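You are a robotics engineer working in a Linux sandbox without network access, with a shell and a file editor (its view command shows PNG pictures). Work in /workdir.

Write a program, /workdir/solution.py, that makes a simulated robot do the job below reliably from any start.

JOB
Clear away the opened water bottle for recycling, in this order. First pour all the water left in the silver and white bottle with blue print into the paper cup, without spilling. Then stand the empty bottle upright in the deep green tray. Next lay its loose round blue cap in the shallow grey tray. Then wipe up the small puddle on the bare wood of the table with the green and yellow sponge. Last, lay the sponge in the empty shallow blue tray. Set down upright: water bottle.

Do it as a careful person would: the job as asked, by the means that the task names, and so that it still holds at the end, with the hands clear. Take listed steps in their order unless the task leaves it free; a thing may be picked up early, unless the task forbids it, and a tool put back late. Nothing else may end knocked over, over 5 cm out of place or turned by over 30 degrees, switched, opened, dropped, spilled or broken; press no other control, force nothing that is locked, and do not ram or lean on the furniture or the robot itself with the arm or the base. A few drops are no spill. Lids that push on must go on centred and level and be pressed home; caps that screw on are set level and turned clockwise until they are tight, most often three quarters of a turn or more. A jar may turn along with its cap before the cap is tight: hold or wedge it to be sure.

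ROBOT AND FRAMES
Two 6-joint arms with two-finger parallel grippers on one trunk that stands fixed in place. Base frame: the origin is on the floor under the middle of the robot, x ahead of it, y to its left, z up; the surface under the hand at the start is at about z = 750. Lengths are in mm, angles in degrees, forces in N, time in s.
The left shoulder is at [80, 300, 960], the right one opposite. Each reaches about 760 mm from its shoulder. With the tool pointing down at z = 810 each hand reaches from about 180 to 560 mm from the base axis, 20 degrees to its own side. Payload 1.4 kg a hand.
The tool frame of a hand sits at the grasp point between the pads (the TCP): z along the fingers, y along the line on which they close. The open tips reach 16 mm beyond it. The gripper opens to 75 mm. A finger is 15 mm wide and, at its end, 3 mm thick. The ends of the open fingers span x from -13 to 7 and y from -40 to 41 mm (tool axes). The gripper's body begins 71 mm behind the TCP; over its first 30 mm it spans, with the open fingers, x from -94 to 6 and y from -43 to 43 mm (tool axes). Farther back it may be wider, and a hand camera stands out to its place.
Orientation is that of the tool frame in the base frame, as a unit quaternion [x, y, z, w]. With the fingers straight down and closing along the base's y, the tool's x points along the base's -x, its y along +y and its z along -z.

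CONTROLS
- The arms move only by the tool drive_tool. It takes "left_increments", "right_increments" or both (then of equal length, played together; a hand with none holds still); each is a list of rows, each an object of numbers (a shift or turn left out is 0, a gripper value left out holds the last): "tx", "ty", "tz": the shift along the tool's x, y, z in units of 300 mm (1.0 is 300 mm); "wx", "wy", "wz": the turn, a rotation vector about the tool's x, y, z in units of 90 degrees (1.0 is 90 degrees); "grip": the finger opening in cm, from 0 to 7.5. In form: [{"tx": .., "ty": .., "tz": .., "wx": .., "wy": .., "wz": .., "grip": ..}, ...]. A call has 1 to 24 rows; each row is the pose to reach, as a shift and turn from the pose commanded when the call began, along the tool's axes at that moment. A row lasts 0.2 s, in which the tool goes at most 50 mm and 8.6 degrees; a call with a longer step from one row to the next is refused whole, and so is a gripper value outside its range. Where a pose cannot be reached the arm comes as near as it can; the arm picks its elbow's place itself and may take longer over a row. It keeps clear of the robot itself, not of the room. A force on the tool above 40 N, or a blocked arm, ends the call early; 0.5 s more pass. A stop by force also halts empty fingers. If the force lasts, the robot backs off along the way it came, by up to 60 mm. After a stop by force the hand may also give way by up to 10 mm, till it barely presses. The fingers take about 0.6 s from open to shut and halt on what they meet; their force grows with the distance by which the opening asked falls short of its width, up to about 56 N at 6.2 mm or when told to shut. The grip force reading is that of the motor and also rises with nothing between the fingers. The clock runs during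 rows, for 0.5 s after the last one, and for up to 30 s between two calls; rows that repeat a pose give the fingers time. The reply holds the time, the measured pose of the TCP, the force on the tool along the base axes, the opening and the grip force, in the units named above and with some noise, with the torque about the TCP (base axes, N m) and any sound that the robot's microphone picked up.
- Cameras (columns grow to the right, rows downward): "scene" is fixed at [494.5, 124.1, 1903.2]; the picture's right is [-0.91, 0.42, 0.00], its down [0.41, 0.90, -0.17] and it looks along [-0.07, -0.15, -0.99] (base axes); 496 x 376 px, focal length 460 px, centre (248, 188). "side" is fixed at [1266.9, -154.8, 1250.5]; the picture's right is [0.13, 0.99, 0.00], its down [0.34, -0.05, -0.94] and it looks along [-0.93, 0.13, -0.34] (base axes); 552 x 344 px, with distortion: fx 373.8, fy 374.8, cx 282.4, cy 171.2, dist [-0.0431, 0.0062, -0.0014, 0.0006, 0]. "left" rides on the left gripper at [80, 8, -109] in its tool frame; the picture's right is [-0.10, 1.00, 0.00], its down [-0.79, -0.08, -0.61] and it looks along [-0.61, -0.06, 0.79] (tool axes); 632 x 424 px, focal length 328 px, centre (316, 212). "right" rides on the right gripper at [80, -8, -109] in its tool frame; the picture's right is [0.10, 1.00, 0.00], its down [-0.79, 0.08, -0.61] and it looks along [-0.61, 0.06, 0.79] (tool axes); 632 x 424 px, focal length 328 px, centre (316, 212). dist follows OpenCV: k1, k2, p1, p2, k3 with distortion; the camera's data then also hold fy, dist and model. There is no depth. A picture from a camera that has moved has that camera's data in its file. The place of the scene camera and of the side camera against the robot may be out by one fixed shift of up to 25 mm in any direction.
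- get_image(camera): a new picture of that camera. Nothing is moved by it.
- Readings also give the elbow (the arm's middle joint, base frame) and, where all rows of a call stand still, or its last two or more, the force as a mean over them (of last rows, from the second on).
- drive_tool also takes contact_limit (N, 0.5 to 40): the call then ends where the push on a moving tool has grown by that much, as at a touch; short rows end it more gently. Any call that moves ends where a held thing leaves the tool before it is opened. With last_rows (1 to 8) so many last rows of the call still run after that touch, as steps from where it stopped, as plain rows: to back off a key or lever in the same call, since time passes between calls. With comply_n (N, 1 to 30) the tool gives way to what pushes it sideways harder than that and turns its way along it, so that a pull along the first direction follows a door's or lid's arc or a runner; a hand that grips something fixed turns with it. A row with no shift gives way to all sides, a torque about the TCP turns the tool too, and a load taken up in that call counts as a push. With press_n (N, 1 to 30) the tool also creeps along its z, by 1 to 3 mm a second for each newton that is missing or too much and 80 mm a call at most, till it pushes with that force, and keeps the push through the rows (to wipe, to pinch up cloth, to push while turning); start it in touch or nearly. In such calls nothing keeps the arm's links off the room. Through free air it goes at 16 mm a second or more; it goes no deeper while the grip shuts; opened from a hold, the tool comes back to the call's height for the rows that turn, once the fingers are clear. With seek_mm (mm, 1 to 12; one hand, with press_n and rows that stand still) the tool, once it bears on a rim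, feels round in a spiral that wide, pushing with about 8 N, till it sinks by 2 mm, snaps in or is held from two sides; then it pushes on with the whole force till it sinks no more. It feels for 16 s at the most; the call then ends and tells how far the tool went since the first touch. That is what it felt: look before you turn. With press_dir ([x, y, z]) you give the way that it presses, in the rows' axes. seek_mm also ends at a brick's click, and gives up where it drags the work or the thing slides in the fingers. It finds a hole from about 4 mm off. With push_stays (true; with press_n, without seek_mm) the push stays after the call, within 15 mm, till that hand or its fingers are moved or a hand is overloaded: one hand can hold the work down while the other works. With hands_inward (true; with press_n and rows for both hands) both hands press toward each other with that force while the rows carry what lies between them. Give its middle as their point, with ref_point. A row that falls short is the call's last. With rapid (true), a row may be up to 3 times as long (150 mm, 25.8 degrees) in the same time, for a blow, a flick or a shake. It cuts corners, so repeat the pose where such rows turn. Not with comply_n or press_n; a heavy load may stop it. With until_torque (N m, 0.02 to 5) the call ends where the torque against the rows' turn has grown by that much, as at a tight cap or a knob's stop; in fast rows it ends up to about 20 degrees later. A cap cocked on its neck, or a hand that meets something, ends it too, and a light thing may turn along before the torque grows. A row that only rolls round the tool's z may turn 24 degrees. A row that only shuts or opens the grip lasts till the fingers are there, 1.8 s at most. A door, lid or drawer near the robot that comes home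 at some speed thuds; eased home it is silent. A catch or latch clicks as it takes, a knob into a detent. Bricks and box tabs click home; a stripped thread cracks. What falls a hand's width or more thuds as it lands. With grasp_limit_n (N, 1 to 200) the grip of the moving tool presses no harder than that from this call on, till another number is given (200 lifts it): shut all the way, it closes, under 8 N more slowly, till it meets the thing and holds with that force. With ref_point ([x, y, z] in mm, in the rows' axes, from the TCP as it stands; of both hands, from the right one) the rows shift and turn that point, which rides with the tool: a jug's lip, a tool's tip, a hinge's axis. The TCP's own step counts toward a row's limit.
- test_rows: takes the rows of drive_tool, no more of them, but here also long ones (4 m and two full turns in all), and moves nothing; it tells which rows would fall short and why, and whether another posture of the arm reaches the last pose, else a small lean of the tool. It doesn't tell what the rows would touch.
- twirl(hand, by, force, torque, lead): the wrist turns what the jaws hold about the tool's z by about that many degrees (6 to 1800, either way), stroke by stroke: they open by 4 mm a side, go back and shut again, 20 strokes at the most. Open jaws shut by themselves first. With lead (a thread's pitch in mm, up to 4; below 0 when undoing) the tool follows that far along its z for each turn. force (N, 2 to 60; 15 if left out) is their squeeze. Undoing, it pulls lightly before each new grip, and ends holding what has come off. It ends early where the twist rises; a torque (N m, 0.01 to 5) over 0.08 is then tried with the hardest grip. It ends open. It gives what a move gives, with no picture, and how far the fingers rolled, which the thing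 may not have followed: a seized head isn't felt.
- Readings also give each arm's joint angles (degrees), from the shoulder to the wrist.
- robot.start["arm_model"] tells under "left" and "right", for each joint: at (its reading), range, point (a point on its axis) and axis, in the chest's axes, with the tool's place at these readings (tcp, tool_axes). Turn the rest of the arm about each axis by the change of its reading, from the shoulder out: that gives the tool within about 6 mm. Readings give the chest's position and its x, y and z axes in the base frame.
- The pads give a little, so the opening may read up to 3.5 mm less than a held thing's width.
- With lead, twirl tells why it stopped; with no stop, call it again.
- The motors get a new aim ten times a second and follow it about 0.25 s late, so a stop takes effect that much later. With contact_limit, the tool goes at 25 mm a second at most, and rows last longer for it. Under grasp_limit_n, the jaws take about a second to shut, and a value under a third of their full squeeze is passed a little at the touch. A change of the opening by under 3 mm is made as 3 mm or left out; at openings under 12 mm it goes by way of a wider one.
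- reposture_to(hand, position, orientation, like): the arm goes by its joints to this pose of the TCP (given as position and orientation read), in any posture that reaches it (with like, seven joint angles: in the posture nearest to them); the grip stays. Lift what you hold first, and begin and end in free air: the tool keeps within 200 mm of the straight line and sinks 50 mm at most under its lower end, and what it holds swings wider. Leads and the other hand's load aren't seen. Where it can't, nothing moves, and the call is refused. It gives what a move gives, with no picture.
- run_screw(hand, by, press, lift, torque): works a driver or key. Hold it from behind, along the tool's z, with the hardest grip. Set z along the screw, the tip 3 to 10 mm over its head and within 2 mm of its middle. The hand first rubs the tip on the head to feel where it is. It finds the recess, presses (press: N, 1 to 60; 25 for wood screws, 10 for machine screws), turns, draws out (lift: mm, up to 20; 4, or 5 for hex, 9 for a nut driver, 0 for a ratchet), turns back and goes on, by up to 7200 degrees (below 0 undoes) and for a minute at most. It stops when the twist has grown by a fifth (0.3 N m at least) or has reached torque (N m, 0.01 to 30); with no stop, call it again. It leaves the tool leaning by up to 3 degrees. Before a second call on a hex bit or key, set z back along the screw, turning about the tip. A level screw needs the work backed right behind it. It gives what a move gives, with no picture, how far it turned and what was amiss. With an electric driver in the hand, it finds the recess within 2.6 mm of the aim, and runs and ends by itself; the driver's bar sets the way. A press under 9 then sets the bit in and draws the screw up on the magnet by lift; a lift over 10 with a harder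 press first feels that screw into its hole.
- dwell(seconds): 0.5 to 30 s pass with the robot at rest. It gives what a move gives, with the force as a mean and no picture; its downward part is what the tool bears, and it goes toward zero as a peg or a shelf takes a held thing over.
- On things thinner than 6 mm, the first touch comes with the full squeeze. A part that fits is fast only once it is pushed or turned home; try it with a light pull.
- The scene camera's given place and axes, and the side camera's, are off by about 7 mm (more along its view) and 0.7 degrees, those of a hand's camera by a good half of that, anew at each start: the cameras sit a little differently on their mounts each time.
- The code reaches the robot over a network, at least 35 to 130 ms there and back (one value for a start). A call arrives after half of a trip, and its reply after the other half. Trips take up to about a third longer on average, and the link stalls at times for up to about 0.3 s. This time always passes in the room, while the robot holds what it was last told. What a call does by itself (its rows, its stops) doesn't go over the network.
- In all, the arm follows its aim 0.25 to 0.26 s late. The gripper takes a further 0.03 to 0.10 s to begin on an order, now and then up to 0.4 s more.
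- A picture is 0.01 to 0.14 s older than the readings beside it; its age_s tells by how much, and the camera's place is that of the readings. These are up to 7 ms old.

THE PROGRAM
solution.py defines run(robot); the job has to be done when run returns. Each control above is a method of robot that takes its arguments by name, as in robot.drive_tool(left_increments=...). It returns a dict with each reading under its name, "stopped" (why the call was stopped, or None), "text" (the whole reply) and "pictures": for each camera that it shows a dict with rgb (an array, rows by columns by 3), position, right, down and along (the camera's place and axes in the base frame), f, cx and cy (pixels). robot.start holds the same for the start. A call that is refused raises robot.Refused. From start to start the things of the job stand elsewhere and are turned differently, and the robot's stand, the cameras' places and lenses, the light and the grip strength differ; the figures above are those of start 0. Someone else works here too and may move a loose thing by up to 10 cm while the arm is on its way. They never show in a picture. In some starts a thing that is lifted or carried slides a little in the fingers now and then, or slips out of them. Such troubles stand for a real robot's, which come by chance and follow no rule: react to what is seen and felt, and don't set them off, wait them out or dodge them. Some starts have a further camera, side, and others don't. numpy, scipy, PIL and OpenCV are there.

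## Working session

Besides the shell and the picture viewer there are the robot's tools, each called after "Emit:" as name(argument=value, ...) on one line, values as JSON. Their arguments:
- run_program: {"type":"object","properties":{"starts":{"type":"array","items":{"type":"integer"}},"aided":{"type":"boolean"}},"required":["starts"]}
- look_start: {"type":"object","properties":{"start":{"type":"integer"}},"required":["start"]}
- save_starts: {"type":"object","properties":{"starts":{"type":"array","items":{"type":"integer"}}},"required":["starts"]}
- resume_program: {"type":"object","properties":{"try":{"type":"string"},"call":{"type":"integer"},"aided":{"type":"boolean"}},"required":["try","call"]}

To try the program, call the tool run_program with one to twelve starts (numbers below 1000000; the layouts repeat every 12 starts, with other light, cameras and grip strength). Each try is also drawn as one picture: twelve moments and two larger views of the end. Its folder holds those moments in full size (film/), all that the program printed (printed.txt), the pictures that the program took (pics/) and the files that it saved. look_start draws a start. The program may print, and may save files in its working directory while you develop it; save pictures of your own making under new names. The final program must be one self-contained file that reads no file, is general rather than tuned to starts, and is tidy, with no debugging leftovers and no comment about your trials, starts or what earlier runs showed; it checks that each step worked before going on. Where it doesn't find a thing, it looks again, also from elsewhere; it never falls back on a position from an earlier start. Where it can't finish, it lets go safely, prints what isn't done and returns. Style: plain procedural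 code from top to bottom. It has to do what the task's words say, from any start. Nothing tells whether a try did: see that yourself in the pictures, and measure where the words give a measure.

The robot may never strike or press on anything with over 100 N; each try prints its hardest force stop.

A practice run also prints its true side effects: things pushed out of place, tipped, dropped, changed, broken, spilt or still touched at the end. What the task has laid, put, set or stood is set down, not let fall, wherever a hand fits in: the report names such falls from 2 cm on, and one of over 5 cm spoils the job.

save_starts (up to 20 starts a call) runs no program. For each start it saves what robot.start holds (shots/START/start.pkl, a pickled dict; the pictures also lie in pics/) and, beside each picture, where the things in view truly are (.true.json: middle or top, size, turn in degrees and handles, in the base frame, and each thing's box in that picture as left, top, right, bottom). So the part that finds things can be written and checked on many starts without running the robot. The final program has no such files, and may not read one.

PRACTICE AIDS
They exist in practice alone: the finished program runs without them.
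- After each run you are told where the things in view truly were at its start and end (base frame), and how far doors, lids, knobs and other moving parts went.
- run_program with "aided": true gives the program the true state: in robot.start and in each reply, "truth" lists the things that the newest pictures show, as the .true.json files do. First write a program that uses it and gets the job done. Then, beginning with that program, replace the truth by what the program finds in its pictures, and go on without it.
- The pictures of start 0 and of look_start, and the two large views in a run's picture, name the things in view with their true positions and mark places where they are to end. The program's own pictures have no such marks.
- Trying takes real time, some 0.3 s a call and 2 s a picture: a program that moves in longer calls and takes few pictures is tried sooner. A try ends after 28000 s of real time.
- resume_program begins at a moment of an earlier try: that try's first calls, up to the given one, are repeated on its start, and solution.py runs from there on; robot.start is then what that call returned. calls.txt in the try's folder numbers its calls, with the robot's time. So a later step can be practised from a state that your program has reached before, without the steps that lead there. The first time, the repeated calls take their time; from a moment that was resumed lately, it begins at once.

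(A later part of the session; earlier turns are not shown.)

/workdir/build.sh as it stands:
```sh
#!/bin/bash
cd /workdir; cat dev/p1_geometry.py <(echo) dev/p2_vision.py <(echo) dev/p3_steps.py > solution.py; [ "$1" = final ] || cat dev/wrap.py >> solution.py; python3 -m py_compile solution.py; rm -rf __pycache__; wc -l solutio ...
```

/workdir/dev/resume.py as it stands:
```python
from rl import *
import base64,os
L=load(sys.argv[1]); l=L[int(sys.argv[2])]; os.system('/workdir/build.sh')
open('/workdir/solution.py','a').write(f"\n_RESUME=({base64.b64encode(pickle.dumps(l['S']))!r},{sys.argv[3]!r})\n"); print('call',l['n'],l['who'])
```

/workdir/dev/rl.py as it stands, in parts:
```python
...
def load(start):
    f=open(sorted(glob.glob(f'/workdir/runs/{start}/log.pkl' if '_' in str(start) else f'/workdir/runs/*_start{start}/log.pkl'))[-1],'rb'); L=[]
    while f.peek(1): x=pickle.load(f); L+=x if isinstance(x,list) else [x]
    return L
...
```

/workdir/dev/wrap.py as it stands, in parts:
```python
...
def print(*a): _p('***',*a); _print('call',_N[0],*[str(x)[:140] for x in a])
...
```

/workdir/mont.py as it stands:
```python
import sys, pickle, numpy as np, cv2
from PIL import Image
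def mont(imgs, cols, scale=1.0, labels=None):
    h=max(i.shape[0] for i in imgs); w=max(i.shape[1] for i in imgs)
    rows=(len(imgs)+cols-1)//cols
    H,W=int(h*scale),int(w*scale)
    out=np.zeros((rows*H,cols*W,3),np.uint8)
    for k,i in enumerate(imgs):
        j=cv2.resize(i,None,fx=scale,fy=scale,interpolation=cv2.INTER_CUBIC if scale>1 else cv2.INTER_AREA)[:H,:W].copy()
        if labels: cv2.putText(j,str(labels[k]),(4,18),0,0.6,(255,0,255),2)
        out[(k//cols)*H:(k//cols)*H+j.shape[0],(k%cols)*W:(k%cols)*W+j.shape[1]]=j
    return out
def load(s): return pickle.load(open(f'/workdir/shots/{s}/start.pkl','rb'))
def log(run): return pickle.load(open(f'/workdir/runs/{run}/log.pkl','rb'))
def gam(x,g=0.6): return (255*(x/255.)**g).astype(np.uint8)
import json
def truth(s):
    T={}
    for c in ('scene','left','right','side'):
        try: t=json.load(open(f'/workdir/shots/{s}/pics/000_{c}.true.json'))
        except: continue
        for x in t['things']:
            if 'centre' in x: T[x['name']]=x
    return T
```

```bash
cd /workdir && for d in runs/03[1-9]* runs/04[0-4]*; do echo $d $(head -c 200 $d/printed.txt | head -2 | tr '\n' ' '); done | head -60
```

```text
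runs/031_start1006 Traceback (most recent call last): File "<frozen runpy>", line 203, in _run_module_as_main
runs/032_start1006 held [447.4, -274.1, 788.2] 43.6 [('sponge', [450.0, -266.0, 770.0], None, None), ('blue card tray', [450.0, -267.0, 755.0], [76.0, 104.0, 10.0], -22.0)] open [447.2, -274.1, 787.7] 74.9 [('sponge', [
runs/033_start1006 held hand [0. 0. 0.] 43.6 5.3 ('sponge', [8.3, -60.9, 770.0]) ('blue card tray', [7.4, -60.2, 755.0]) grip 75 hand [-0.1 0.1 -0.5] 74.9 0.1 ('sponge', [8.8, -61.7, 768.0]) ('blue card tray', [7.4, -6
runs/034_start1006 held hand [0. 0. 0.] 43.6 5.3 ('sponge', [8.3, -60.9, 770.0]) ('blue card tray', [7.4, -60.2, 755.0]) grip 75 hand [-0.1 0.1 -0.5] 74.9 0.1 ('sponge', [8.8, -61.7, 768.0]) ('blue card tray', [7.4, -6
runs/035_start1006 held hand [0. 0. 0.] 43.6 5.3 ('sponge', [8.3, -60.9, 770.0]) ('blue card tray', [7.4, -60.2, 755.0]) grip 75 hand [-0.1 0.1 -0.5] 74.9 0.1 ('sponge', [8.8, -61.7, 768.0]) ('blue card tray', [7.4, -6
runs/036_start1006 held hand [0. 0. 0.] 43.6 5.3 ('sponge', [8.3, -60.9, 770.0]) ('blue card tray', [7.4, -60.2, 755.0]) grip 75 hand [-0.1 0.1 -0.5] 74.9 0.1 ('sponge', [8.8, -61.7, 768.0]) ('blue card tray', [7.4, -6
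runs/037_start1000 new+0: [ 1.6 -1.6 768. ]->[ 0.3 -2.2 768. ] tray 0 new+6: [ 0.3 -2.2 768. ]->[ -1.9 0.7 768. ] tray 0
runs/037_start1001 call 159 _one: the sponge is not in the blue tray call 162 _one: no room or reach to take the sponge
runs/037_start1002 new+0: [ 1.4 0.2 768. ]->[ 1.4 0.2 768. ] tray 0 new+6: [ -1.2 -1.6 768. ]->[ -1.2 -1.6 768. ] tray 3
runs/037_start1003 new+0: [ 1. -1. 768.]->[ 1. -1. 768.] tray 0 new+6: [ -1. 0. 768.]->[ 1. -0. 768.] tray 2
runs/037_start1004 new+0: [ 1. 0. 768.]->[ 1. 0. 768.] tray 0 new+6: [ -2. -0.1 768. ]->[ -2.1 1.9 768. ] tray 1
runs/037_start1005 new+0: [ 0.5 1.9 768. ]->[ 0.5 1.9 768. ] tray 0 new+6: [ 2.9 -0.8 771. ]->[ 1.7 -1.5 768. ] tray 13
runs/037_start1006 new+0: [ -0.9 -0.4 768. ]->[ -0.9 -0.4 768. ] tray 0 new+6: [ -0.4 0.9 768. ]->[ -0.8 1.8 768. ] tray 3
runs/037_start1007 new+0: [ 2.7 -1.6 768. ]->[ 2.7 -1.6 768. ] tray 0 new+6: [ 0.2 1. 768. ]->[ 1. -0.2 768. ] tray 1
runs/037_start1008 new+0: [ -1. -0. 768.]->[ -1. -0. 768.] tray 0 new+6: [ 0. -0. 768.]->[ 1. -1. 768.] tray 0
runs/037_start1009 new+0: [ 1.2 -1.6 768. ]->[ -0.4 -2.8 768. ] tray 4 new+6: [ 0.9 -3. 768. ]->[ 0.6 -0.8 768. ] tray 15
runs/037_start1010 new+0: [ -0. -1. 768.]->[ -0. -1. 768.] tray 0 new+6: [ -3. 0.2 771. ]->[ -3. 1.1 768. ] tray 3
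runs/037_start1011 new+0: [ -2.6 2.5 768. ]->[ -2.6 2.5 768. ] tray 0 new+6: [ -2. 0.4 768. ]->[ -2.8 1.5 768. ] tray 4
runs/038_start1006 held hand [0, 0, 0] ('spon', [1, 0, 770]) ('blue', [0, 0, 755]) dx -30 pushed hand [-32, 4, 9] ('spon', [1, 0, 768]) ('blue', [0, 0, 755])
runs/039_start1006 held hand [0, 0, 0] ('spon', [1, 0, 770]) ('blue', [0, 0, 755]) dx -35 pushed hand [-36, 5, 6] ('spon', [1, 0, 768]) ('blue', [0, 0, 755])
runs/040_start1006 held hand [0, 0, 0] ('spon', [1, 0, 770]) ('blue', [0, 0, 755]) open hand [0, 0, 0] ('spon', [1, 0, 768]) ('blue', [0, 0, 755])
runs/041_start905 held hand [0, 0, 0] ('spon', [-2, 1, 772]) ('blue', [0, 0, 755]) open hand [0, 0, 0] ('spon', [-2, 1, 768]) ('blue', [0, 0, 755])
runs/042_start905 held hand [0, 0, 0] ('spon', [-2, 1, 772]) ('blue', [0, 0, 755]) open hand [0, 0, 0] ('spon', [-2, 1, 768]) ('blue', [0, 0, 755])
runs/043_start905 held hand [0, 0, 0] ('spon', [2, 12, 779]) ('blue', [0, 0, 755])
runs/044_start905 held hand [0, 0, 0] ('spon', [-2, 1, 768]) ('blue', [0, 0, 755])
```

```bash
cd /workdir && ./py - <<'EOF'
from rl import *
L=load('037_start1006')
for i,l in enumerate(L): print(i,l['n'],l['camera'],l['who'],l['S']['held'])
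print(L[-1]['S']['places'])
L=load('029_start905')
for i,l in enumerate(L):
    if 280<l['n']<310: print(i,l['n'],l['camera'],l['who'],l['S']['held'])
EOF
sed -n 316,335p runs/029_start905/dev.txt | cut -c1-200; cat runs/030_start1006/printed.txt | tail -20
```

```text
0 2 left prepare/prepare {'left': None, 'right': None}
1 3 right prepare/prepare {'left': None, 'right': None}
2 6 left prepare/prepare {'left': None, 'right': None}
3 8 left prepare/prepare {'left': None, 'right': None}
4 11 right prepare/prepare {'left': None, 'right': None}
5 13 right prepare/prepare {'left': None, 'right': None}
6 14 scene prepare/prepare {'left': None, 'right': None}
7 15 scene prepare/prepare {'left': None, 'right': None}
8 16 scene prepare/prepare {'left': None, 'right': None}
9 17 scene prepare/fetch/find {'left': None, 'right': None}
10 19 right prepare/fetch/find {'left': None, 'right': None}
11 21 right prepare/fetch/stays {'left': None, 'right': None}
12 26 right prepare/fetch/home_in/stays {'left': None, 'right': None}
13 34 right prepare/fetch {'left': None, 'right': 'sponge'}
14 36 right prepare/fetch/check_load {'left': None, 'right': 'sponge'}
15 37 scene prepare/find {'left': None, 'right': 'sponge'}
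16 39 right prepare/find {'left': None, 'right': 'sponge'}
17 41 right prepare/check_load {'left': None, 'right': 'sponge'}
18 42 right prepare/stays {'left': None, 'right': 'sponge'}
19 47 right prepare/home_in/stays {'left': None, 'right': 'sponge'}
20 48 right prepare/check_load {'left': None, 'right': 'sponge'}
21 65 right prepare/release/release+x {'left': None, 'right': None}
22 76 right prepare/release+x {'left': None, 'right': None}
23 77 right prepare/check_in {'left': None, 'right': None}
24 78 scene prepare/fetch/find {'left': None, 'right': None}
25 80 right prepare/fetch/find {'left': None, 'right': None}
26 82 right prepare/fetch/stays {'left': None, 'right': None}
27 88 right prepare/fetch/home_in/stays {'left': None, 'right': None}
28 96 right prepare/fetch {'left': None, 'right': 'sponge'}
29 98 right prepare/fetch/check_load {'left': None, 'right': 'sponge'}
30 99 scene prepare/find {'left': None, 'right': 'sponge'}
31 101 right prepare/find {'left': None, 'right': 'sponge'}
32 103 right prepare/check_load {'left': None, 'right': 'sponge'}
33 104 right prepare/stays {'left': None, 'right': 'sponge'}
34 109 right prepare/home_in/stays {'left': None, 'right': 'sponge'}
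35 110 right prepare/check_load {'left': None, 'right': 'sponge'}
36 125 right prepare/release/release+x {'left': None, 'right': None}
37 139 right prepare/release+x {'left': None, 'right': None}
38 140 right prepare/check_in {'left': None, 'right': None}
39 141 scene prepare/fetch/find {'left': None, 'right': None}
40 143 right prepare/fetch/find {'left': None, 'right': None}
41 145 right prepare/fetch/stays {'left': None, 'right': None}
42 152 right prepare/fetch/home_in/stays {'left': None, 'right': None}
43 159 right prepare/fetch {'left': None, 'right': 'sponge'}
44 161 right prepare/fetch/check_load {'left': None, 'right': 'sponge'}
45 162 scene prepare/find {'left': None, 'right': 'sponge'}
46 164 right prepare/find {'left': None, 'right': 'sponge'}
47 166 right prepare/check_load {'left': None, 'right': 'sponge'}
48 167 right prepare/stays {'left': None, 'right': 'sponge'}
49 172 right prepare/home_in/stays {'left': None, 'right': 'sponge'}
50 173 right prepare/check_load {'left': None, 'right': 'sponge'}
51 189 right prepare/release/release+x {'left': None, 'right': None}
52 203 right prepare/release+x {'left': None, 'right': None}
53 204 right prepare/check_in {'left': None, 'right': None}
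54 205 scene prepare/fetch/find {'left': None, 'right': None}
55 207 right prepare/fetch/find {'left': None, 'right': None}
56 209 right prepare/fetch/stays {'left': None, 'right': None}
57 215 right prepare/fetch/home_in/stays {'left': None, 'right': None}
58 220 right prepare/fetch/home_in/stays {'left': None, 'right': None}
59 224 right prepare/fetch/home_in/stays {'left': None, 'right': None}
60 234 right prepare/fetch {'left': None, 'right': 'sponge'}
61 236 right prepare/fetch/check_load {'left': None, 'right': 'sponge'}
62 237 scene prepare/find {'left': None, 'right': 'sponge'}
63 239 right prepare/find {'left': None, 'right': 'sponge'}
64 241 right prepare/check_load {'left': None, 'right': 'sponge'}
65 242 right prepare/stays {'left': None, 'right': 'sponge'}
66 246 right prepare/home_in/stays {'left': None, 'right': 'sponge'}
67 249 right prepare/home_in/stays {'left': None, 'right': 'sponge'}
68 250 right prepare/check_load {'left': None, 'right': 'sponge'}
69 264 right prepare/release/release+x {'left': None, 'right': None}
70 279 right prepare/release+x {'left': None, 'right': None}
71 280 right prepare/check_in {'left': None, 'right': None}
72 281 scene prepare/fetch/find {'left': None, 'right': None}
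73 283 right prepare/fetch/find {'left': None, 'right': None}
74 285 right prepare/fetch/stays {'left': None, 'right': None}
75 291 right prepare/fetch/home_in/stays {'left': None, 'right': None}
76 298 right prepare/fetch {'left': None, 'right': 'sponge'}
77 300 right prepare/fetch/check_load {'left': None, 'right': 'sponge'}
78 301 scene prepare/find {'left': None, 'right': 'sponge'}
79 303 right prepare/find {'left': None, 'right': 'sponge'}
80 305 right prepare/check_load {'left': None, 'right': 'sponge'}
81 306 right prepare/stays {'left': None, 'right': 'sponge'}
82 311 right prepare/home_in/stays {'left': None, 'right': 'sponge'}
83 316 right prepare/home_in/stays {'left': None, 'right': 'sponge'}
84 317 right prepare/check_load {'left': None, 'right': 'sponge'}
85 332 right prepare/release/release+x {'left': None, 'right': None}
86 345 right prepare/release+x {'left': None, 'right': None}
87 346 right prepare/check_in {'left': None, 'right': None}
88 347 scene prepare/fetch/find {'left': None, 'right': None}
89 349 right prepare/fetch/find {'left': None, 'right': None}
90 351 right prepare/fetch/stays {'left': None, 'right': None}
91 357 right prepare/fetch/home_in/stays {'left': None, 'right': None}
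92 365 right prepare/fetch {'left': None, 'right': 'sponge'}
93 367 right prepare/fetch/check_load {'left': None, 'right': 'sponge'}
94 368 scene prepare/find {'left': None, 'right': 'sponge'}
95 370 right prepare/find {'left': None, 'right': 'sponge'}
96 372 right prepare/check_load {'left': None, 'right': 'sponge'}
97 373 right prepare/stays {'left': None, 'right': 'sponge'}
98 378 right prepare/home_in/stays {'left': None, 'right': 'sponge'}
99 379 right prepare/check_load {'left': None, 'right': 'sponge'}
100 395 right prepare/release/release+x {'left': None, 'right': None}
101 403 right prepare/release+x {'left': None, 'right': None}
102 404 right prepare/check_in {'left': None, 'right': None}
103 405 scene prepare/fetch/find {'left': None, 'right': None}
104 407 right prepare/fetch/find {'left': None, 'right': None}
105 409 right prepare/fetch/stays {'left': None, 'right': None}
106 415 right prepare/fetch/home_in/stays {'left': None, 'right': None}
107 417 right prepare/fetch/home_in/stays {'left': None, 'right': None}
108 425 right prepare/fetch {'left': None, 'right': 'sponge'}
109 427 right prepare/fetch/check_load {'left': None, 'right': 'sponge'}
110 428 scene prepare/find {'left': None, 'right': 'sponge'}
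111 430 right prepare/find {'left': None, 'right': 'sponge'}
112 432 right prepare/check_load {'left': None, 'right': 'sponge'}
113 433 right prepare/stays {'left': None, 'right': 'sponge'}
114 438 right prepare/home_in/stays {'left': None, 'right': 'sponge'}
115 440 right prepare/home_in/stays {'left': None, 'right': 'sponge'}
116 441 right prepare/check_load {'left': None, 'right': 'sponge'}
117 455 right prepare/release/release+x {'left': None, 'right': None}
118 464 right prepare/release+x {'left': None, 'right': None}
119 465 right prepare/check_in {'left': None, 'right': None}
120 466 scene  {'left': None, 'right': None}
{'cup': array([493.2,  42. ,   0. ]), 'cap': array([400.3, -22.8,   0. ]), 'sponge': array([ 447.5, -265.9,   62.8]), 'green tray': array([430.3, 335.1,   8.8]), 'grey tray': array([ 579.5, -224.3,   -0.5]), 'blue tray': array([ 447.8, -264.5,   63.4]), 'bottle': array([546. , 156.5,  -0. ])}
73 301 right lay_sponge/check_in {'left': None, 'right': None}
74 302 scene lay_sponge/check_in {'left': None, 'right': None}
75 303 scene lay_sponge/check_in/find {'left': None, 'right': None}
76 305 right lay_sponge/check_in/find {'left': None, 'right': None}
77 307 right lay_sponge/check_in/find {'left': None, 'right': None}
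78 308 scene lay_sponge/fetch/find {'left': None, 'right': None}
 go 288 lay_sponge/creep right 1 t 394.6 at [ 555.6 -408.9  798. ] err [ 2.1 -0.4  5.8] 0.7 F [-3.6, -0.2, 1.0] w 44.8 5.2
 go 289 lay_sponge/creep right 1 t 395.4 at [ 553.3 -409.6  792.7] err [-0.2 -1.1  0.4] 0.2 F [-2.6, 0.1, 0.2] w 44.8 5.0
 go 290 lay_sponge/creep right 1 t 396.2 at [ 553.9 -411.4  792.8] err [0.4 1.6 0.3] 0.2 F [-0.9, 0.5, 2.0] w 44.8 4.9
 go 291 lay_sponge/creep right 1 t 397.1 at [ 552.2 -417.   790.5] err [-1.4 -0.5 -1.7] 0.4 F [-7.6, 0.6, 0.4] w 44.8 5.2
 go 292 lay_sponge/creep right 1 t 397.9 at [ 553.3 -417.6  787.9] err [ 0.6 -2.2 -0.6] 0.5 F [-2.3, -0.2, 0.8] w 44.8 5.1
 go 293 lay_sponge/creep right 1 t 398.6 at [ 551.8 -414.2  784.3] err [-1.3 -0.4 -2.2] 0.5 F [5.9, -0.3, -1.1] w 44.8 5.3
 go 294 lay_sponge/creep right 1 t 399.5 at [ 553.3 -411.6  785.5] err [-0.2  0.6  1.1] 0.2 F [-3.9, -1.0, 1.9] w 44.8 5.0
 grip 295 right 75.0 -> 74.8 0.1
 go 296 lay_sponge/release/creep right 1 t 401.5 at [ 551.  -411.5  785.7] err [-2.3  0.1 -7.9] 0.6 F [0.1, -0.3, -1.5] w 74.8 0.0
 go 297 lay_sponge/release/creep right 2 t 402.5 at [ 549.3 -410.2  794.3] err [-4.1  1.4 -7.3] 1.4 F [1.2, -1.8, -2.6] w 74.8 0.1
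 go 298 lay_sponge/release/creep right 2 t 403.7 at [ 555.2 -410.9  809.4] err [ 1.8  0.7 -0.1] 0.4 F [-2.4, -0.8, -2.1] w 74.8 0.1
 go 299 lay_sponge/release right 7 t 405.8 at [ 551.6 -374.2  846.4] err [-0.1 -2.3  3.3] 0.6 F [2.5, -1.0, -1.7] w 74.8 0.0
 grip 300 right 75.0 -> 74.8 0.0
  look 73 lay_sponge/check_in right sponge+blue tray -> blue  MISS d [1.  2.4 0.3] tilt [ 1.1 -3.3 -2.5]
  look 74 lay_sponge/check_in scene sponge+blue tray -> bottl,cup,cap,green,grey  MISS
  look 75 lay_sponge/check_in/find scene  -> bottl,cup,cap,green,grey  
 go 304 lay_sponge/check_in/find/travel right 14 t 413.9 at [ 487.6 -396.   913.7] err [3.7 3.5 3.6] 0.8 F [8.6, -0.9, 1.3] w 74.8 0.1
  look 76 lay_sponge/check_in/find right sponge -> spong,cap,blue ,grey   d [-6.8 -2.7 -0.4] tilt [ 1.1 -3.3 -2.5] MOVED sponge[33.6  0.5 11.9]
 go 306 lay_sponge/check_in/find/travel right 2 t 418.0 at [ 513.6 -401.8  916.5] err [-3.6 -1.8  6.4] 0.8 F [-7.8, 1.3, -2.4] w 74.8 0.1
  look 77 lay_sponge/check_in/find right sponge -> spong,cap,blue ,grey   d [-1.  -0.8 -0. ] tilt [ 0.9 -3.4 -2.6]
lay_cap: the cap slipped out of the fingers
lay_sponge: the sponge is not in the blue tray
All done.
```

```bash
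cd /workdir && CODE='
def _rest():
    release("right"); check_in("right","sponge")
    if not is_home("sponge",4): lay_in("sponge")
S["places"]["bottle"]=S["places"]["green tray"]*[1,1,0]; S["places"]["cap"]=S["places"]["grey tray"]*[1,1,0]
if not attempt(_rest,1): attempt(lay_sponge, after_trouble=True)
attempt(confirm)
'; echo "$CODE" > /tmp/code.txt; ./py dev/resume.py 037_start1006 20 "$CODE"
```

```text
1543 solution.py
call 48 prepare/check_load
```

Emit:
resume_program(try="030_start1006", call=309, aided=true)

```text
start 1006: the program ran to its end; ended at 438 s after 29 calls; force stops 0; side effects: none; picture: runs/047_start1006/film.png
truly, at the start (base frame, mm): water can middle [555.0, 178.0, 840.0], turned 90.0 degrees; paper cup middle [499.0, 67.0, 806.0], turned -18.0 degrees; green dice tray top [439.0, 357.0, 752.0], turned 99.0 degrees; water can cap middle [410.0, 0.0, 758.0], turned -90.0 degrees; grey plate tray top [590.0, -200.0, 752.0], turned 0.0 degrees; sponge middle [405.0, -127.0, 766.0]; blue card tray top [449.0, -270.0, 752.0], turned 68.0 degrees; blue card tray middle [449.0, -270.0, 755.0], turned -22.0 degrees; green dice tray middle [439.0, 357.0, 764.0], turned 9.0 degrees; grey plate tray middle [590.0, -200.0, 756.0], turned -90.0 degrees; white charging plug middle [711.0, -335.0, 754.0], turned 90.0 degrees; chip card reader middle [700.0, -416.0, 771.0], turned -180.0 degrees; spray bottle trigger middle [410.0, -638.0, 975.0], turned to -0.0 degrees (shut 0.0, open 20.0); laminated guide board middle [707.0, 430.0, 752.0], turned 180.0 degrees; rubber stamp middle [660.0, -530.0, 790.0], turned -90.0 degrees; round power plug middle [710.0, -135.0, 755.0], turned 90.0 degrees
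truly, at the end (base frame, mm): water can middle [437.0, 352.0, 842.0], turned 122.0 degrees; paper cup middle [499.0, 67.0, 806.0], turned -18.0 degrees; green dice tray top [439.0, 357.0, 752.0], turned 99.0 degrees; water can cap middle [592.0, -199.0, 760.0], turned -120.0 degrees; grey plate tray top [590.0, -200.0, 752.0], turned 0.0 degrees; sponge middle [451.0, -274.0, 768.0]; blue card tray top [450.0, -271.0, 752.0], turned 64.0 degrees; spray bottle trigger middle [410.0, -638.0, 975.0], turned to -0.0 degrees (shut 0.0, open 20.0); spray bottle middle [410.0, -675.0, 885.0], turned -90.0 degrees; green dice tray middle [439.0, 357.0, 764.0], turned 9.0 degrees; blue card tray middle [450.0, -271.0, 755.0], turned -26.0 degrees
truly, parts that move: spray bottle trigger turns from 0 (shut) to 20 (open) degrees: -0 at the start, -0 to -0 on the way, -0 at the end
```

```bash
cd /workdir && cat runs/047_start1006/dev.txt | cut -c1-200; cat runs/047_start1006/printed.txt; ./py dev/resume.py 029_start905 72 "$(cat /tmp/code.txt | grep -v '^S\[')"
```

```text
 grip 1 right 75.0 -> 74.9 0.1
 go 2 release/creep right 1 t 409.5 at [ 432.8 -298.5  783.8] err [-2.8  0.4 -6.1] 0.7 F [1.8, 0.2, -1.7] w 74.9 0.0
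 go 3 release/creep right 2 t 410.4 at [ 432.3 -298.3  794.7] err [-3.4  0.5 -1.3] 0.4 F [-2.0, 0.7, -1.4] w 74.9 0.1
 go 4 release/creep right 1 t 411.2 at [ 435.5 -299.1  801.4] err [-0.2 -0.4 -0.7] 0.4 F [-0.1, 0.9, -2.0] w 74.9 0.1
 go 5 release/creep right 1 t 412.0 at [ 436.1 -298.1  807.7] err [ 0.4  0.5 -0.5] 0.1 F [0.2, 0.7, -3.0] w 74.9 0.1
 go 6 release right 7 t 414.0 at [ 419.3 -331.5  842.8] err [ 0.   1.6 -0. ] 0.4 F [-0.2, 0.4, -2.8] w 74.9 0.2
 go 8 release/shed_sponge/creep right 1 t 415.3 at [ 427.3 -330.4  843.5] err [ 5.2 -4.4  9.8] 1.7 F [1.2, -1.7, 1.6] w 74.9 0.1
 go 9 release/shed_sponge/creep right 2 t 416.3 at [ 423.7 -320.6  825.2] err [-1.  -0.1  0.6] 0.5 F [-0.7, -0.6, 1.6] w 74.9 0.1
 go 10 release/shed_sponge/creep right 1 t 417.1 at [ 427.6 -313.8  816.4] err [0.1 1.3 0.9] 0.4 F [-2.2, -0.7, 1.8] w 74.9 0.2
 go 11 release/shed_sponge/creep right 1 t 417.9 at [ 428.4 -309.6  804.3] err [-1.8  0.  -2.1] 0.4 F [-2.9, -0.8, 2.9] w 74.9 0.1
 go 12 release/shed_sponge/creep right 1 t 418.6 at [ 432.3 -305.4  796.8] err [-0.7 -1.3 -0.5] 0.2 F [-2.4, -0.7, 0.8] w 74.9 0.0
 go 13 release/shed_sponge/creep right 1 t 419.4 at [ 435.6 -297.9  788.9] err [-0.1  0.7  0.7] 0.3 F [-5.7, 0.4, 2.1] w 74.9 0.0
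 go 14 release/shed_sponge/creep right 2 t 420.4 at [ 434.8 -306.5  788.2] err [ 4.2  2.4 -0.5] 0.5 F [1.7, 1.6, 0.2] w 74.9 0.0
 go 15 release/shed_sponge/creep right 2 t 421.4 at [ 424.6 -320.7  782.6] err [-1.  -0.7 -6. ] 0.4 F [3.1, -0.6, -2.4] w 74.9 0.1
 go 16 release/shed_sponge/creep right 2 t 422.3 at [ 419.6 -330.9  788. ] err [-1.   0.1 -0.5] 0.5 F [2.8, 0.7, -2.7] w 74.9 0.0
 go 17 release/shed_sponge/creep right 1 t 423.2 at [ 415.6 -342.1  789.2] err [ 0.1 -0.1  0.8] 0.4 F [4.5, -0.1, -2.1] w 74.9 0.0
 go 18 release/shed_sponge/creep right 2 t 424.2 at [ 411.5 -351.7  787.9] err [ 1.   1.4 -0.3] 0.2 F [2.2, 0.9, -2.1] w 74.9 0.0
 go 19 release/shed_sponge/creep right 2 t 425.1 at [ 406.  -351.8  797.5] err [-5.3  0.2 -3. ] 0.6 F [1.6, 1.0, -2.8] w 74.9 0.1
 go 20 release/shed_sponge/creep right 2 t 426.1 at [ 411.9 -353.2  813.5] err [ 0.9 -0.9  0.4] 0.1 F [-1.0, 0.4, -1.6] w 74.9 0.0
 go 21 release/shed_sponge/creep right 2 t 427.1 at [ 409.8 -352.7  825.1] err [-1.  -0.  -0.6] 0.1 F [0.5, 0.5, -3.2] w 74.9 0.1
 go 22 release/shed_sponge/creep right 2 t 428.1 at [ 409.8 -352.5  838. ] err [-0.7  0.6 -0.2] 0.1 F [0.4, 1.0, -2.2] w 74.9 0.1
 grip 23 right 75.0 -> 74.9 0.1
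  look 1 check_in right sponge+blue tray -> spong MISS d [-0.2  3.3 -1.8] tilt [-0.6  4.7  0.2]
 go 25 confirm/clear_hands/park/travel right 22 t 435.3 at [ 172.7 -492.1 1019.9] err [ 2.7 -1.8 -0.1] 1.3 F [-0.5, 1.0, -1.7] w 74.9 0.0
  look 2 confirm scene bottle+green tray -> bottl,cup,cap,spong,green,grey  
  look 3 confirm scene cap+grey tray -> bottl,cup,cap,spong,green,grey  
  look 4 confirm scene sponge+blue tray -> bottl,cup,cap,spong,green,grey  MISS
1543 solution.py
call 277 lay_sponge/check_load
```

Emit:
resume_program(try="029_start905", call=294, aided=true)

```text
start 905: the program ran to its end; ended at 498 s after 86 calls; force stops 0; side effects: none; picture: runs/048_start905/film.png
truly, at the start (base frame, mm): water can middle [421.0, 177.0, 840.0], turned -29.0 degrees; paper cup middle [553.0, -1.0, 806.0], turned 1.0 degrees; green dice tray top [438.0, 396.0, 752.0], turned 45.0 degrees; water can cap middle [410.0, -50.0, 758.0], turned -90.0 degrees; grey plate tray top [600.0, -264.0, 752.0], turned 96.0 degrees; sponge middle [454.0, -245.0, 766.0]; blue card tray top [557.0, -401.0, 752.0], turned 88.0 degrees; green dice tray middle [438.0, 396.0, 764.0], turned -45.0 degrees; blue card tray middle [557.0, -401.0, 755.0], turned -2.0 degrees; grey plate tray middle [600.0, -264.0, 756.0], turned 6.0 degrees; laminated guide board middle [707.0, 380.0, 752.0], turned 180.0 degrees; white charging plug middle [711.0, -385.0, 754.0], turned 90.0 degrees; round power plug middle [710.0, -185.0, 755.0], turned 90.0 degrees; chip card reader middle [700.0, -466.0, 771.0], turned -180.0 degrees; spray bottle trigger middle [410.0, -688.0, 975.0], turned to -0.0 degrees (shut 0.0, open 20.0); rubber stamp middle [660.0, -580.0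, 790.0], turned -90.0 degrees
truly, at the end (base frame, mm): water can middle [445.0, 391.0, 842.0], turned 62.0 degrees; paper cup middle [553.0, -1.0, 806.0], turned 1.0 degrees; green dice tray top [438.0, 396.0, 752.0], turned 45.0 degrees; water can cap middle [596.0, -264.0, 760.0], turned -94.0 degrees; grey plate tray top [599.0, -264.0, 752.0], turned 96.0 degrees; sponge middle [555.0, -411.0, 771.0]; blue card tray top [552.0, -413.0, 752.0], turned 90.0 degrees; spray bottle trigger middle [410.0, -688.0, 975.0], turned to -0.0 degrees (shut 0.0, open 20.0); green dice tray middle [438.0, 396.0, 764.0], turned -45.0 degrees; spray bottle middle [410.0, -725.0, 885.0], turned -90.0 degrees
truly, parts that move: spray bottle trigger turns from 0 (shut) to 20 (open) degrees: -0 at the start, -0 to -0 on the way, -0 at the end
```

```bash
cd /workdir && cat runs/048_start905/dev.txt | cut -c1-200 | head -60; cat runs/048_start905/printed.txt; ./py dev/rl.py 3 0.8 047_start1006:0,1 048_start905:0,1,2,3
```

```text
 grip 1 right 75.0 -> 74.8 0.1
 go 2 release/creep right 1 t 401.5 at [ 550.5 -411.5  785.8] err [-2.9  0.1 -7.5] 0.6 F [0.2, -0.5, -1.5] w 74.8 0.2
 go 3 release/creep right 2 t 402.7 at [ 549.8 -410.2  793.6] err [-3.6  1.4 -7.7] 1.4 F [-7.5, -0.1, -1.2] w 74.8 0.1
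 go 4 release/creep right 2 t 403.8 at [ 554.3 -410.8  809.3] err [0.8 0.9 0. ] 0.5 F [-4.7, -0.4, -1.5] w 74.8 0.0
 go 5 release right 7 t 405.8 at [ 553.3 -374.1  846.2] err [ 1.5 -2.3  3.4] 0.9 F [-3.3, -1.7, -1.4] w 74.8 0.0
 grip 7 right 75.0 -> 74.8 0.1
  look 1 check_in right sponge+blue tray -> spong MISS d [ 1.6 -8.7  6. ] tilt [ 0.5 -3.5 -2.5]
  look 2 fetch/find scene  -> bottl,cup,cap,green,grey  
 go 10 fetch/find/travel right 14 t 413.3 at [ 484.8 -388.9  913.2] err [2.9 2.8 3.1] 0.8 F [6.2, -0.8, 0.4] w 74.8 0.0
  look 3 fetch/find right sponge -> cap,grey  MISS d [-6.6  4.5 -1. ] tilt [ 0.6 -3.  -2.4]
  look 4 fetch/find/search scene sponge -> bottl,cup,cap,spong,green,grey   MOVED sponge[ 26.1 -16.7   8.4]
 go 13 fetch/find/travel right 2 t 421.5 at [ 505.5 -405.4  916.6] err [-3.   1.5  6.5] 0.8 F [-10.4, 3.0, -2.3] w 74.8 0.0
  look 5 fetch/find right sponge -> spong,cap,blue ,grey   d [-0.1  2.7 -4.1] tilt [ 0.7 -2.9 -2.5]
 go 15 fetch/travel right 12 t 425.9 at [ 576.1 -376.6  839.3] err [ 1.9 -1.4  2.8] 0.6 F [-8.7, -1.0, 0.8] w 74.8 0.0
  look 6 fetch/stays right sponge -> spong,blue   d [ 6.1  1.1 -7.2] tilt [ 0.8 -2.8 -2.4]
 go 17 fetch/home_in/creep right 1 t 427.4 at [ 581.2 -377.2  824.7] err [ 1.1  2.2 -1.8] 0.2 F [6.7, 1.4, 0.9] w 74.8 0.1
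 go 18 fetch/home_in/creep right 1 t 428.2 at [ 578.2 -381.4  819.3] err [-0.1  2.1 -1.6] 0.2 F [2.8, 0.5, -0.1] w 74.8 0.1
 go 19 fetch/home_in/creep right 1 t 429.1 at [ 575.  -388.4  812.4] err [-1.5 -0.7 -3.1] 0.5 F [5.5, 0.3, 1.1] w 74.8 0.0
 go 20 fetch/home_in/creep right 1 t 429.9 at [ 573.7 -392.9  807.8] err [-0.9 -1.2 -2.1] 0.3 F [11.3, 1.4, -0.1] w 74.8 0.0
  look 7 fetch/home_in/stays right sponge -> spong,blue   d [-0.2  2.1 -1.3] tilt [ 0.6 -3.  -2.4]
 go 22 fetch/home_in/creep right 1 t 431.5 at [ 573.8 -391.5  806.7] err [-0.6  0.2 -3.3] 0.3 F [2.3, -0.5, -1.3] w 74.8 0.1
 go 23 fetch/home_in/creep right 1 t 432.3 at [ 573.7 -393.2  808.3] err [-0.7 -1.5 -1.7] 0.2 F [4.5, 0.7, -1.1] w 74.8 0.1
  look 8 fetch/home_in/stays right sponge -> spong,blue   d [-0.   0.7  0.1] tilt [ 0.5 -3.  -2.4]
 go 25 fetch/creep right 1 t 433.9 at [ 574.2 -396.1  808.4] err [-0.3  0.4  5.9] 0.1 F [-1.2, -0.1, -1.1] w 74.8 0.1
 go 26 fetch/creep right 2 t 434.9 at [ 579.7 -401.7  806.5] err [ 4.3 -1.3 10.1] 1.4 F [-5.9, 0.0, 2.0] w 74.8 0.1
 go 27 fetch/creep right 2 t 436.2 at [ 575.1 -403.7  787.6] err [-1.2  0.6 -2.8] 0.4 F [-12.2, 0.2, 0.8] w 74.8 0.1
 go 28 fetch/creep right 1 t 437.1 at [ 577.9 -408.8  784.7] err [ 0.7 -0.6  0.2] 0.2 F [6.9, 0.5, 0.7] w 74.8 0.1
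 go 29 fetch/creep right 1 t 437.9 at [ 580.  -412.2  782.9] err [ 1.9 -0.2  4.4] 0.6 F [-1.9, 0.5, 1.2] w 74.8 0.2
 go 30 fetch/creep right 1 t 438.7 at [ 577.7 -411.8  776. ] err [-0.4  0.2 -2.5] 0.1 F [5.7, 1.1, 0.9] w 74.8 0.1
 go 31 fetch/creep right 1 t 439.5 at [ 577.1 -411.7  775.5] err [-1.1  0.4 -2.9] 0.5 F [-2.1, 0.3, 1.0] w 74.8 0.1
 go 32 fetch/creep right 1 t 440.3 at [ 577.6 -411.5  775.7] err [-0.5  0.6 -2.8] 0.3 F [2.8, 0.0, -0.5] w 74.8 0.1
 grip 33 right 44.0 -> 44.8 5.5
 go 35 fetch right 8 t 444.3 at [ 572.9 -411.8  822.5] err [ -5.2  -0.1 -14.6] 1.6 F [9.9, 1.1, -1.8] w 44.8 5.7
  load 10 fetch/check_load sponge True 0.47 [ 0.1 -0.9  2. ] [ 1.3 -1.6 -0.2]
  look 11 find scene  -> bottl,cup,cap,green,grey  
 go 38 find/travel right 15 t 450.2 at [ 525.4 -256.6  903.6] err [ 2.5 -2.4  7.2] 0.9 F [10.8, 2.5, 1.3] w 44.8 5.8
  look 12 find right blue tray -> blue   d [-3.1  2.1  4.9] tilt [ 0.5 -3.1 -2.4]
 go 40 travel right 18 t 455.1 at [ 557.1 -368.6  840.6] err [0.4 5.5 8.5] 1.2 F [-9.8, 0.4, 0.4] w 44.8 5.5
  load 13 check_load sponge True 0.49 [ 0.9 -0.8  2. ] [ 2.  -1.2 -0.4]
  look 14 stays right blue tray -> blue   d [ 5.1 -0.2  1.4] tilt [ 0.6 -3.3 -2.4]
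 go 43 home_in/creep right 1 t 458.1 at [ 562.5 -372.4  835.6] err [ 1.6 -0.1 -1.2] 0.5 F [-12.6, -0.4, -1.2] w 44.8 6.3
 go 44 home_in/creep right 1 t 458.9 at [ 555.5 -375.6  823.8] err [-3.2  0.3 -7.7] 0.8 F [0.6, 0.5, -1.2] w 44.8 5.7
 go 45 home_in/creep right 1 t 459.7 at [ 556.2 -381.4  824. ] err [-0.3 -2.  -2.3] 0.5 F [-1.1, 0.6, -1.1] w 44.8 6.0
 go 46 home_in/creep right 1 t 460.5 at [ 556.2 -382.2  822.4] err [1.9 0.9 1.3] 0.4 F [8.1, 1.6, -0.7] w 44.8 5.6
 go 47 home_in/creep right 1 t 461.4 at [ 551.2 -387.   814.1] err [-0.9 -0.4 -1.9] 0.3 F [-3.5, -0.4, -1.2] w 44.8 5.8
  look 15 home_in/stays right blue tray -> blue   d [-1.2  0.5  1.3] tilt [ 0.6 -3.3 -2.4]
 go 49 home_in/creep right 1 t 462.7 at [ 554.7 -388.3  826.1] err [ 1.6 -1.4 10.1] 0.7 F [-7.9, 0.7, 0.6] w 44.8 6.2
 go 50 home_in/creep right 1 t 463.5 at [ 554.6 -387.5  820.5] err [ 1.5 -0.6  4.6] 0.6 F [-0.8, 0.1, 0.7] w 44.8 6.2
 go 51 home_in/creep right 1 t 464.4 at [ 552.2 -385.5  812.9] err [-0.9  1.4 -3.1] 0.4 F [3.4, -0.9, 0.2] w 44.8 5.6
 go 52 home_in/creep right 1 t 465.1 at [ 552.6 -387.7  811.8] err [-0.6 -0.8 -4.1] 0.4 F [1.5, 0.6, 0.1] w 44.8 5.4
  look 16 home_in/stays right blue tray -> blue   d [ 0.1 -0.  -0.6] tilt [ 0.6 -3.4 -2.4]
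 go 54 home_in/creep right 1 t 466.9 at [ 552.3 -387.2  811.5] err [-0.7 -0.3 -4.4] 0.5 F [2.2, 0.6, -0.8] w 44.8 5.4
 go 55 home_in/creep right 1 t 467.8 at [ 551.4 -386.9  812. ] err [-1.6  0.1 -3.9] 0.6 F [-4.0, 0.2, -0.9] w 44.8 5.8
 go 56 home_in/creep right 1 t 468.6 at [ 553.3 -387.   816.1] err [ 0.3 -0.   0.1] 0.3 F [13.1, 0.7, -1.6] w 44.8 5.5
  look 17 home_in/stays right blue tray -> blue   d [-0.  -0.5 -0.2] tilt [ 0.6 -3.4 -2.4]
  load 18 check_load sponge True 0.57 [-0.3 -0.1  2. ] [ 0.5 -0.2 -0.9]
 go 59 creep right 1 t 471.4 at [ 552.7 -391.2  814.2] err [-0.6  0.3  1.6] 0.5 F [9.1, 0.7, -0.7] w 44.8 5.4
 go 60 creep right 1 t 472.4 at [ 552.2 -396.4  810.9] err [-1.  -0.8  1.5] 0.3 F [-9.7, 0.6, -1.1] w 44.8 5.3
 go 61 creep right 1 t 473.2 at [ 554.6 -399.6  810.9] err [1.5 0.2 4.8] 0.3 F [-4.9, 0.1, -0.1] w 44.8 5.8
 go 62 creep right 1 t 474.0 at [ 556.5 -403.6  806.9] err [3.5 0.2 4.1] 0.9 F [7.3, 0.2, 0.4] w 44.8 5.6
```

View /workdir/pics/t.png

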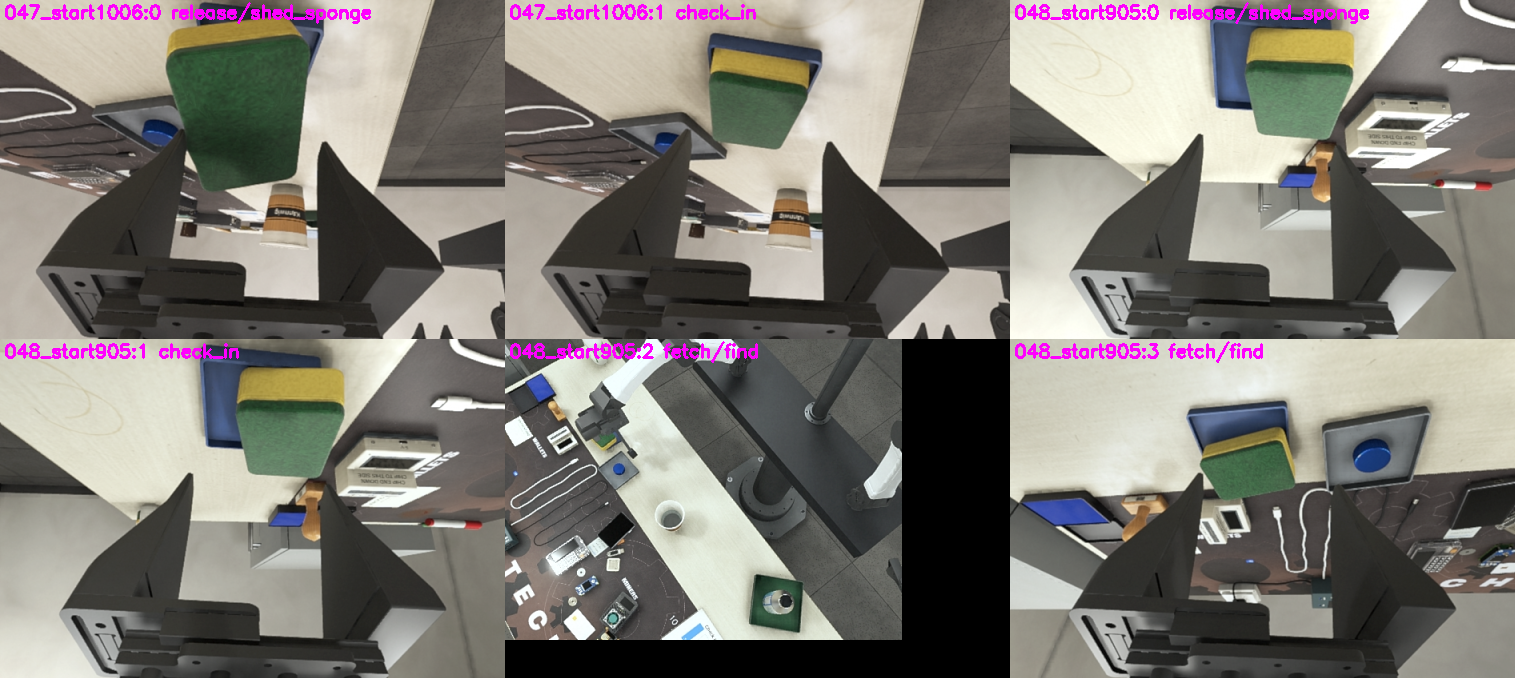

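```bash
cd /workdir && ./build.sh final && md5sum solution.py && cp solution.py keep_final_v4.py && for f in p1_geometry p2_vision p3_steps; do cp dev/$f.py dev/$f.v4; done; diff keep_final_v3.py solution.py
```

```text
1471 solution.py
bbe6b95fe30888bda6e29242fd8e7a0b  solution.py
1138a1139,1150
> def shed_sponge(hand, seat):
>     """If the sponge hangs on to the open fingers, take it down to its seat and draw them off it level."""
>     view = make_view(snap(hand))
>     between = sample(view['image'], project(view, carry(pose(hand), shell([(0, 6, 6, 6)]))))
>     low = raised(seat, 4)
>     out = low[0] + 60 * np.cross(UP, low[1][:, 1]), low[1]
>     if (likeness(between, 'sponge').mean() > 0.27 and joint_room(hand, [out]) > 0
>             and free_room(hand, [out], ('sponge', HOME['sponge'], 'table'))[0] > 2):
>         for goal in (low, out, raised(out, 50)):
>             creep(hand, goal, 5, 13)
> 
> 
1150a1163,1164
>     if name == 'sponge':
>         shed_sponge(hand, here)
```

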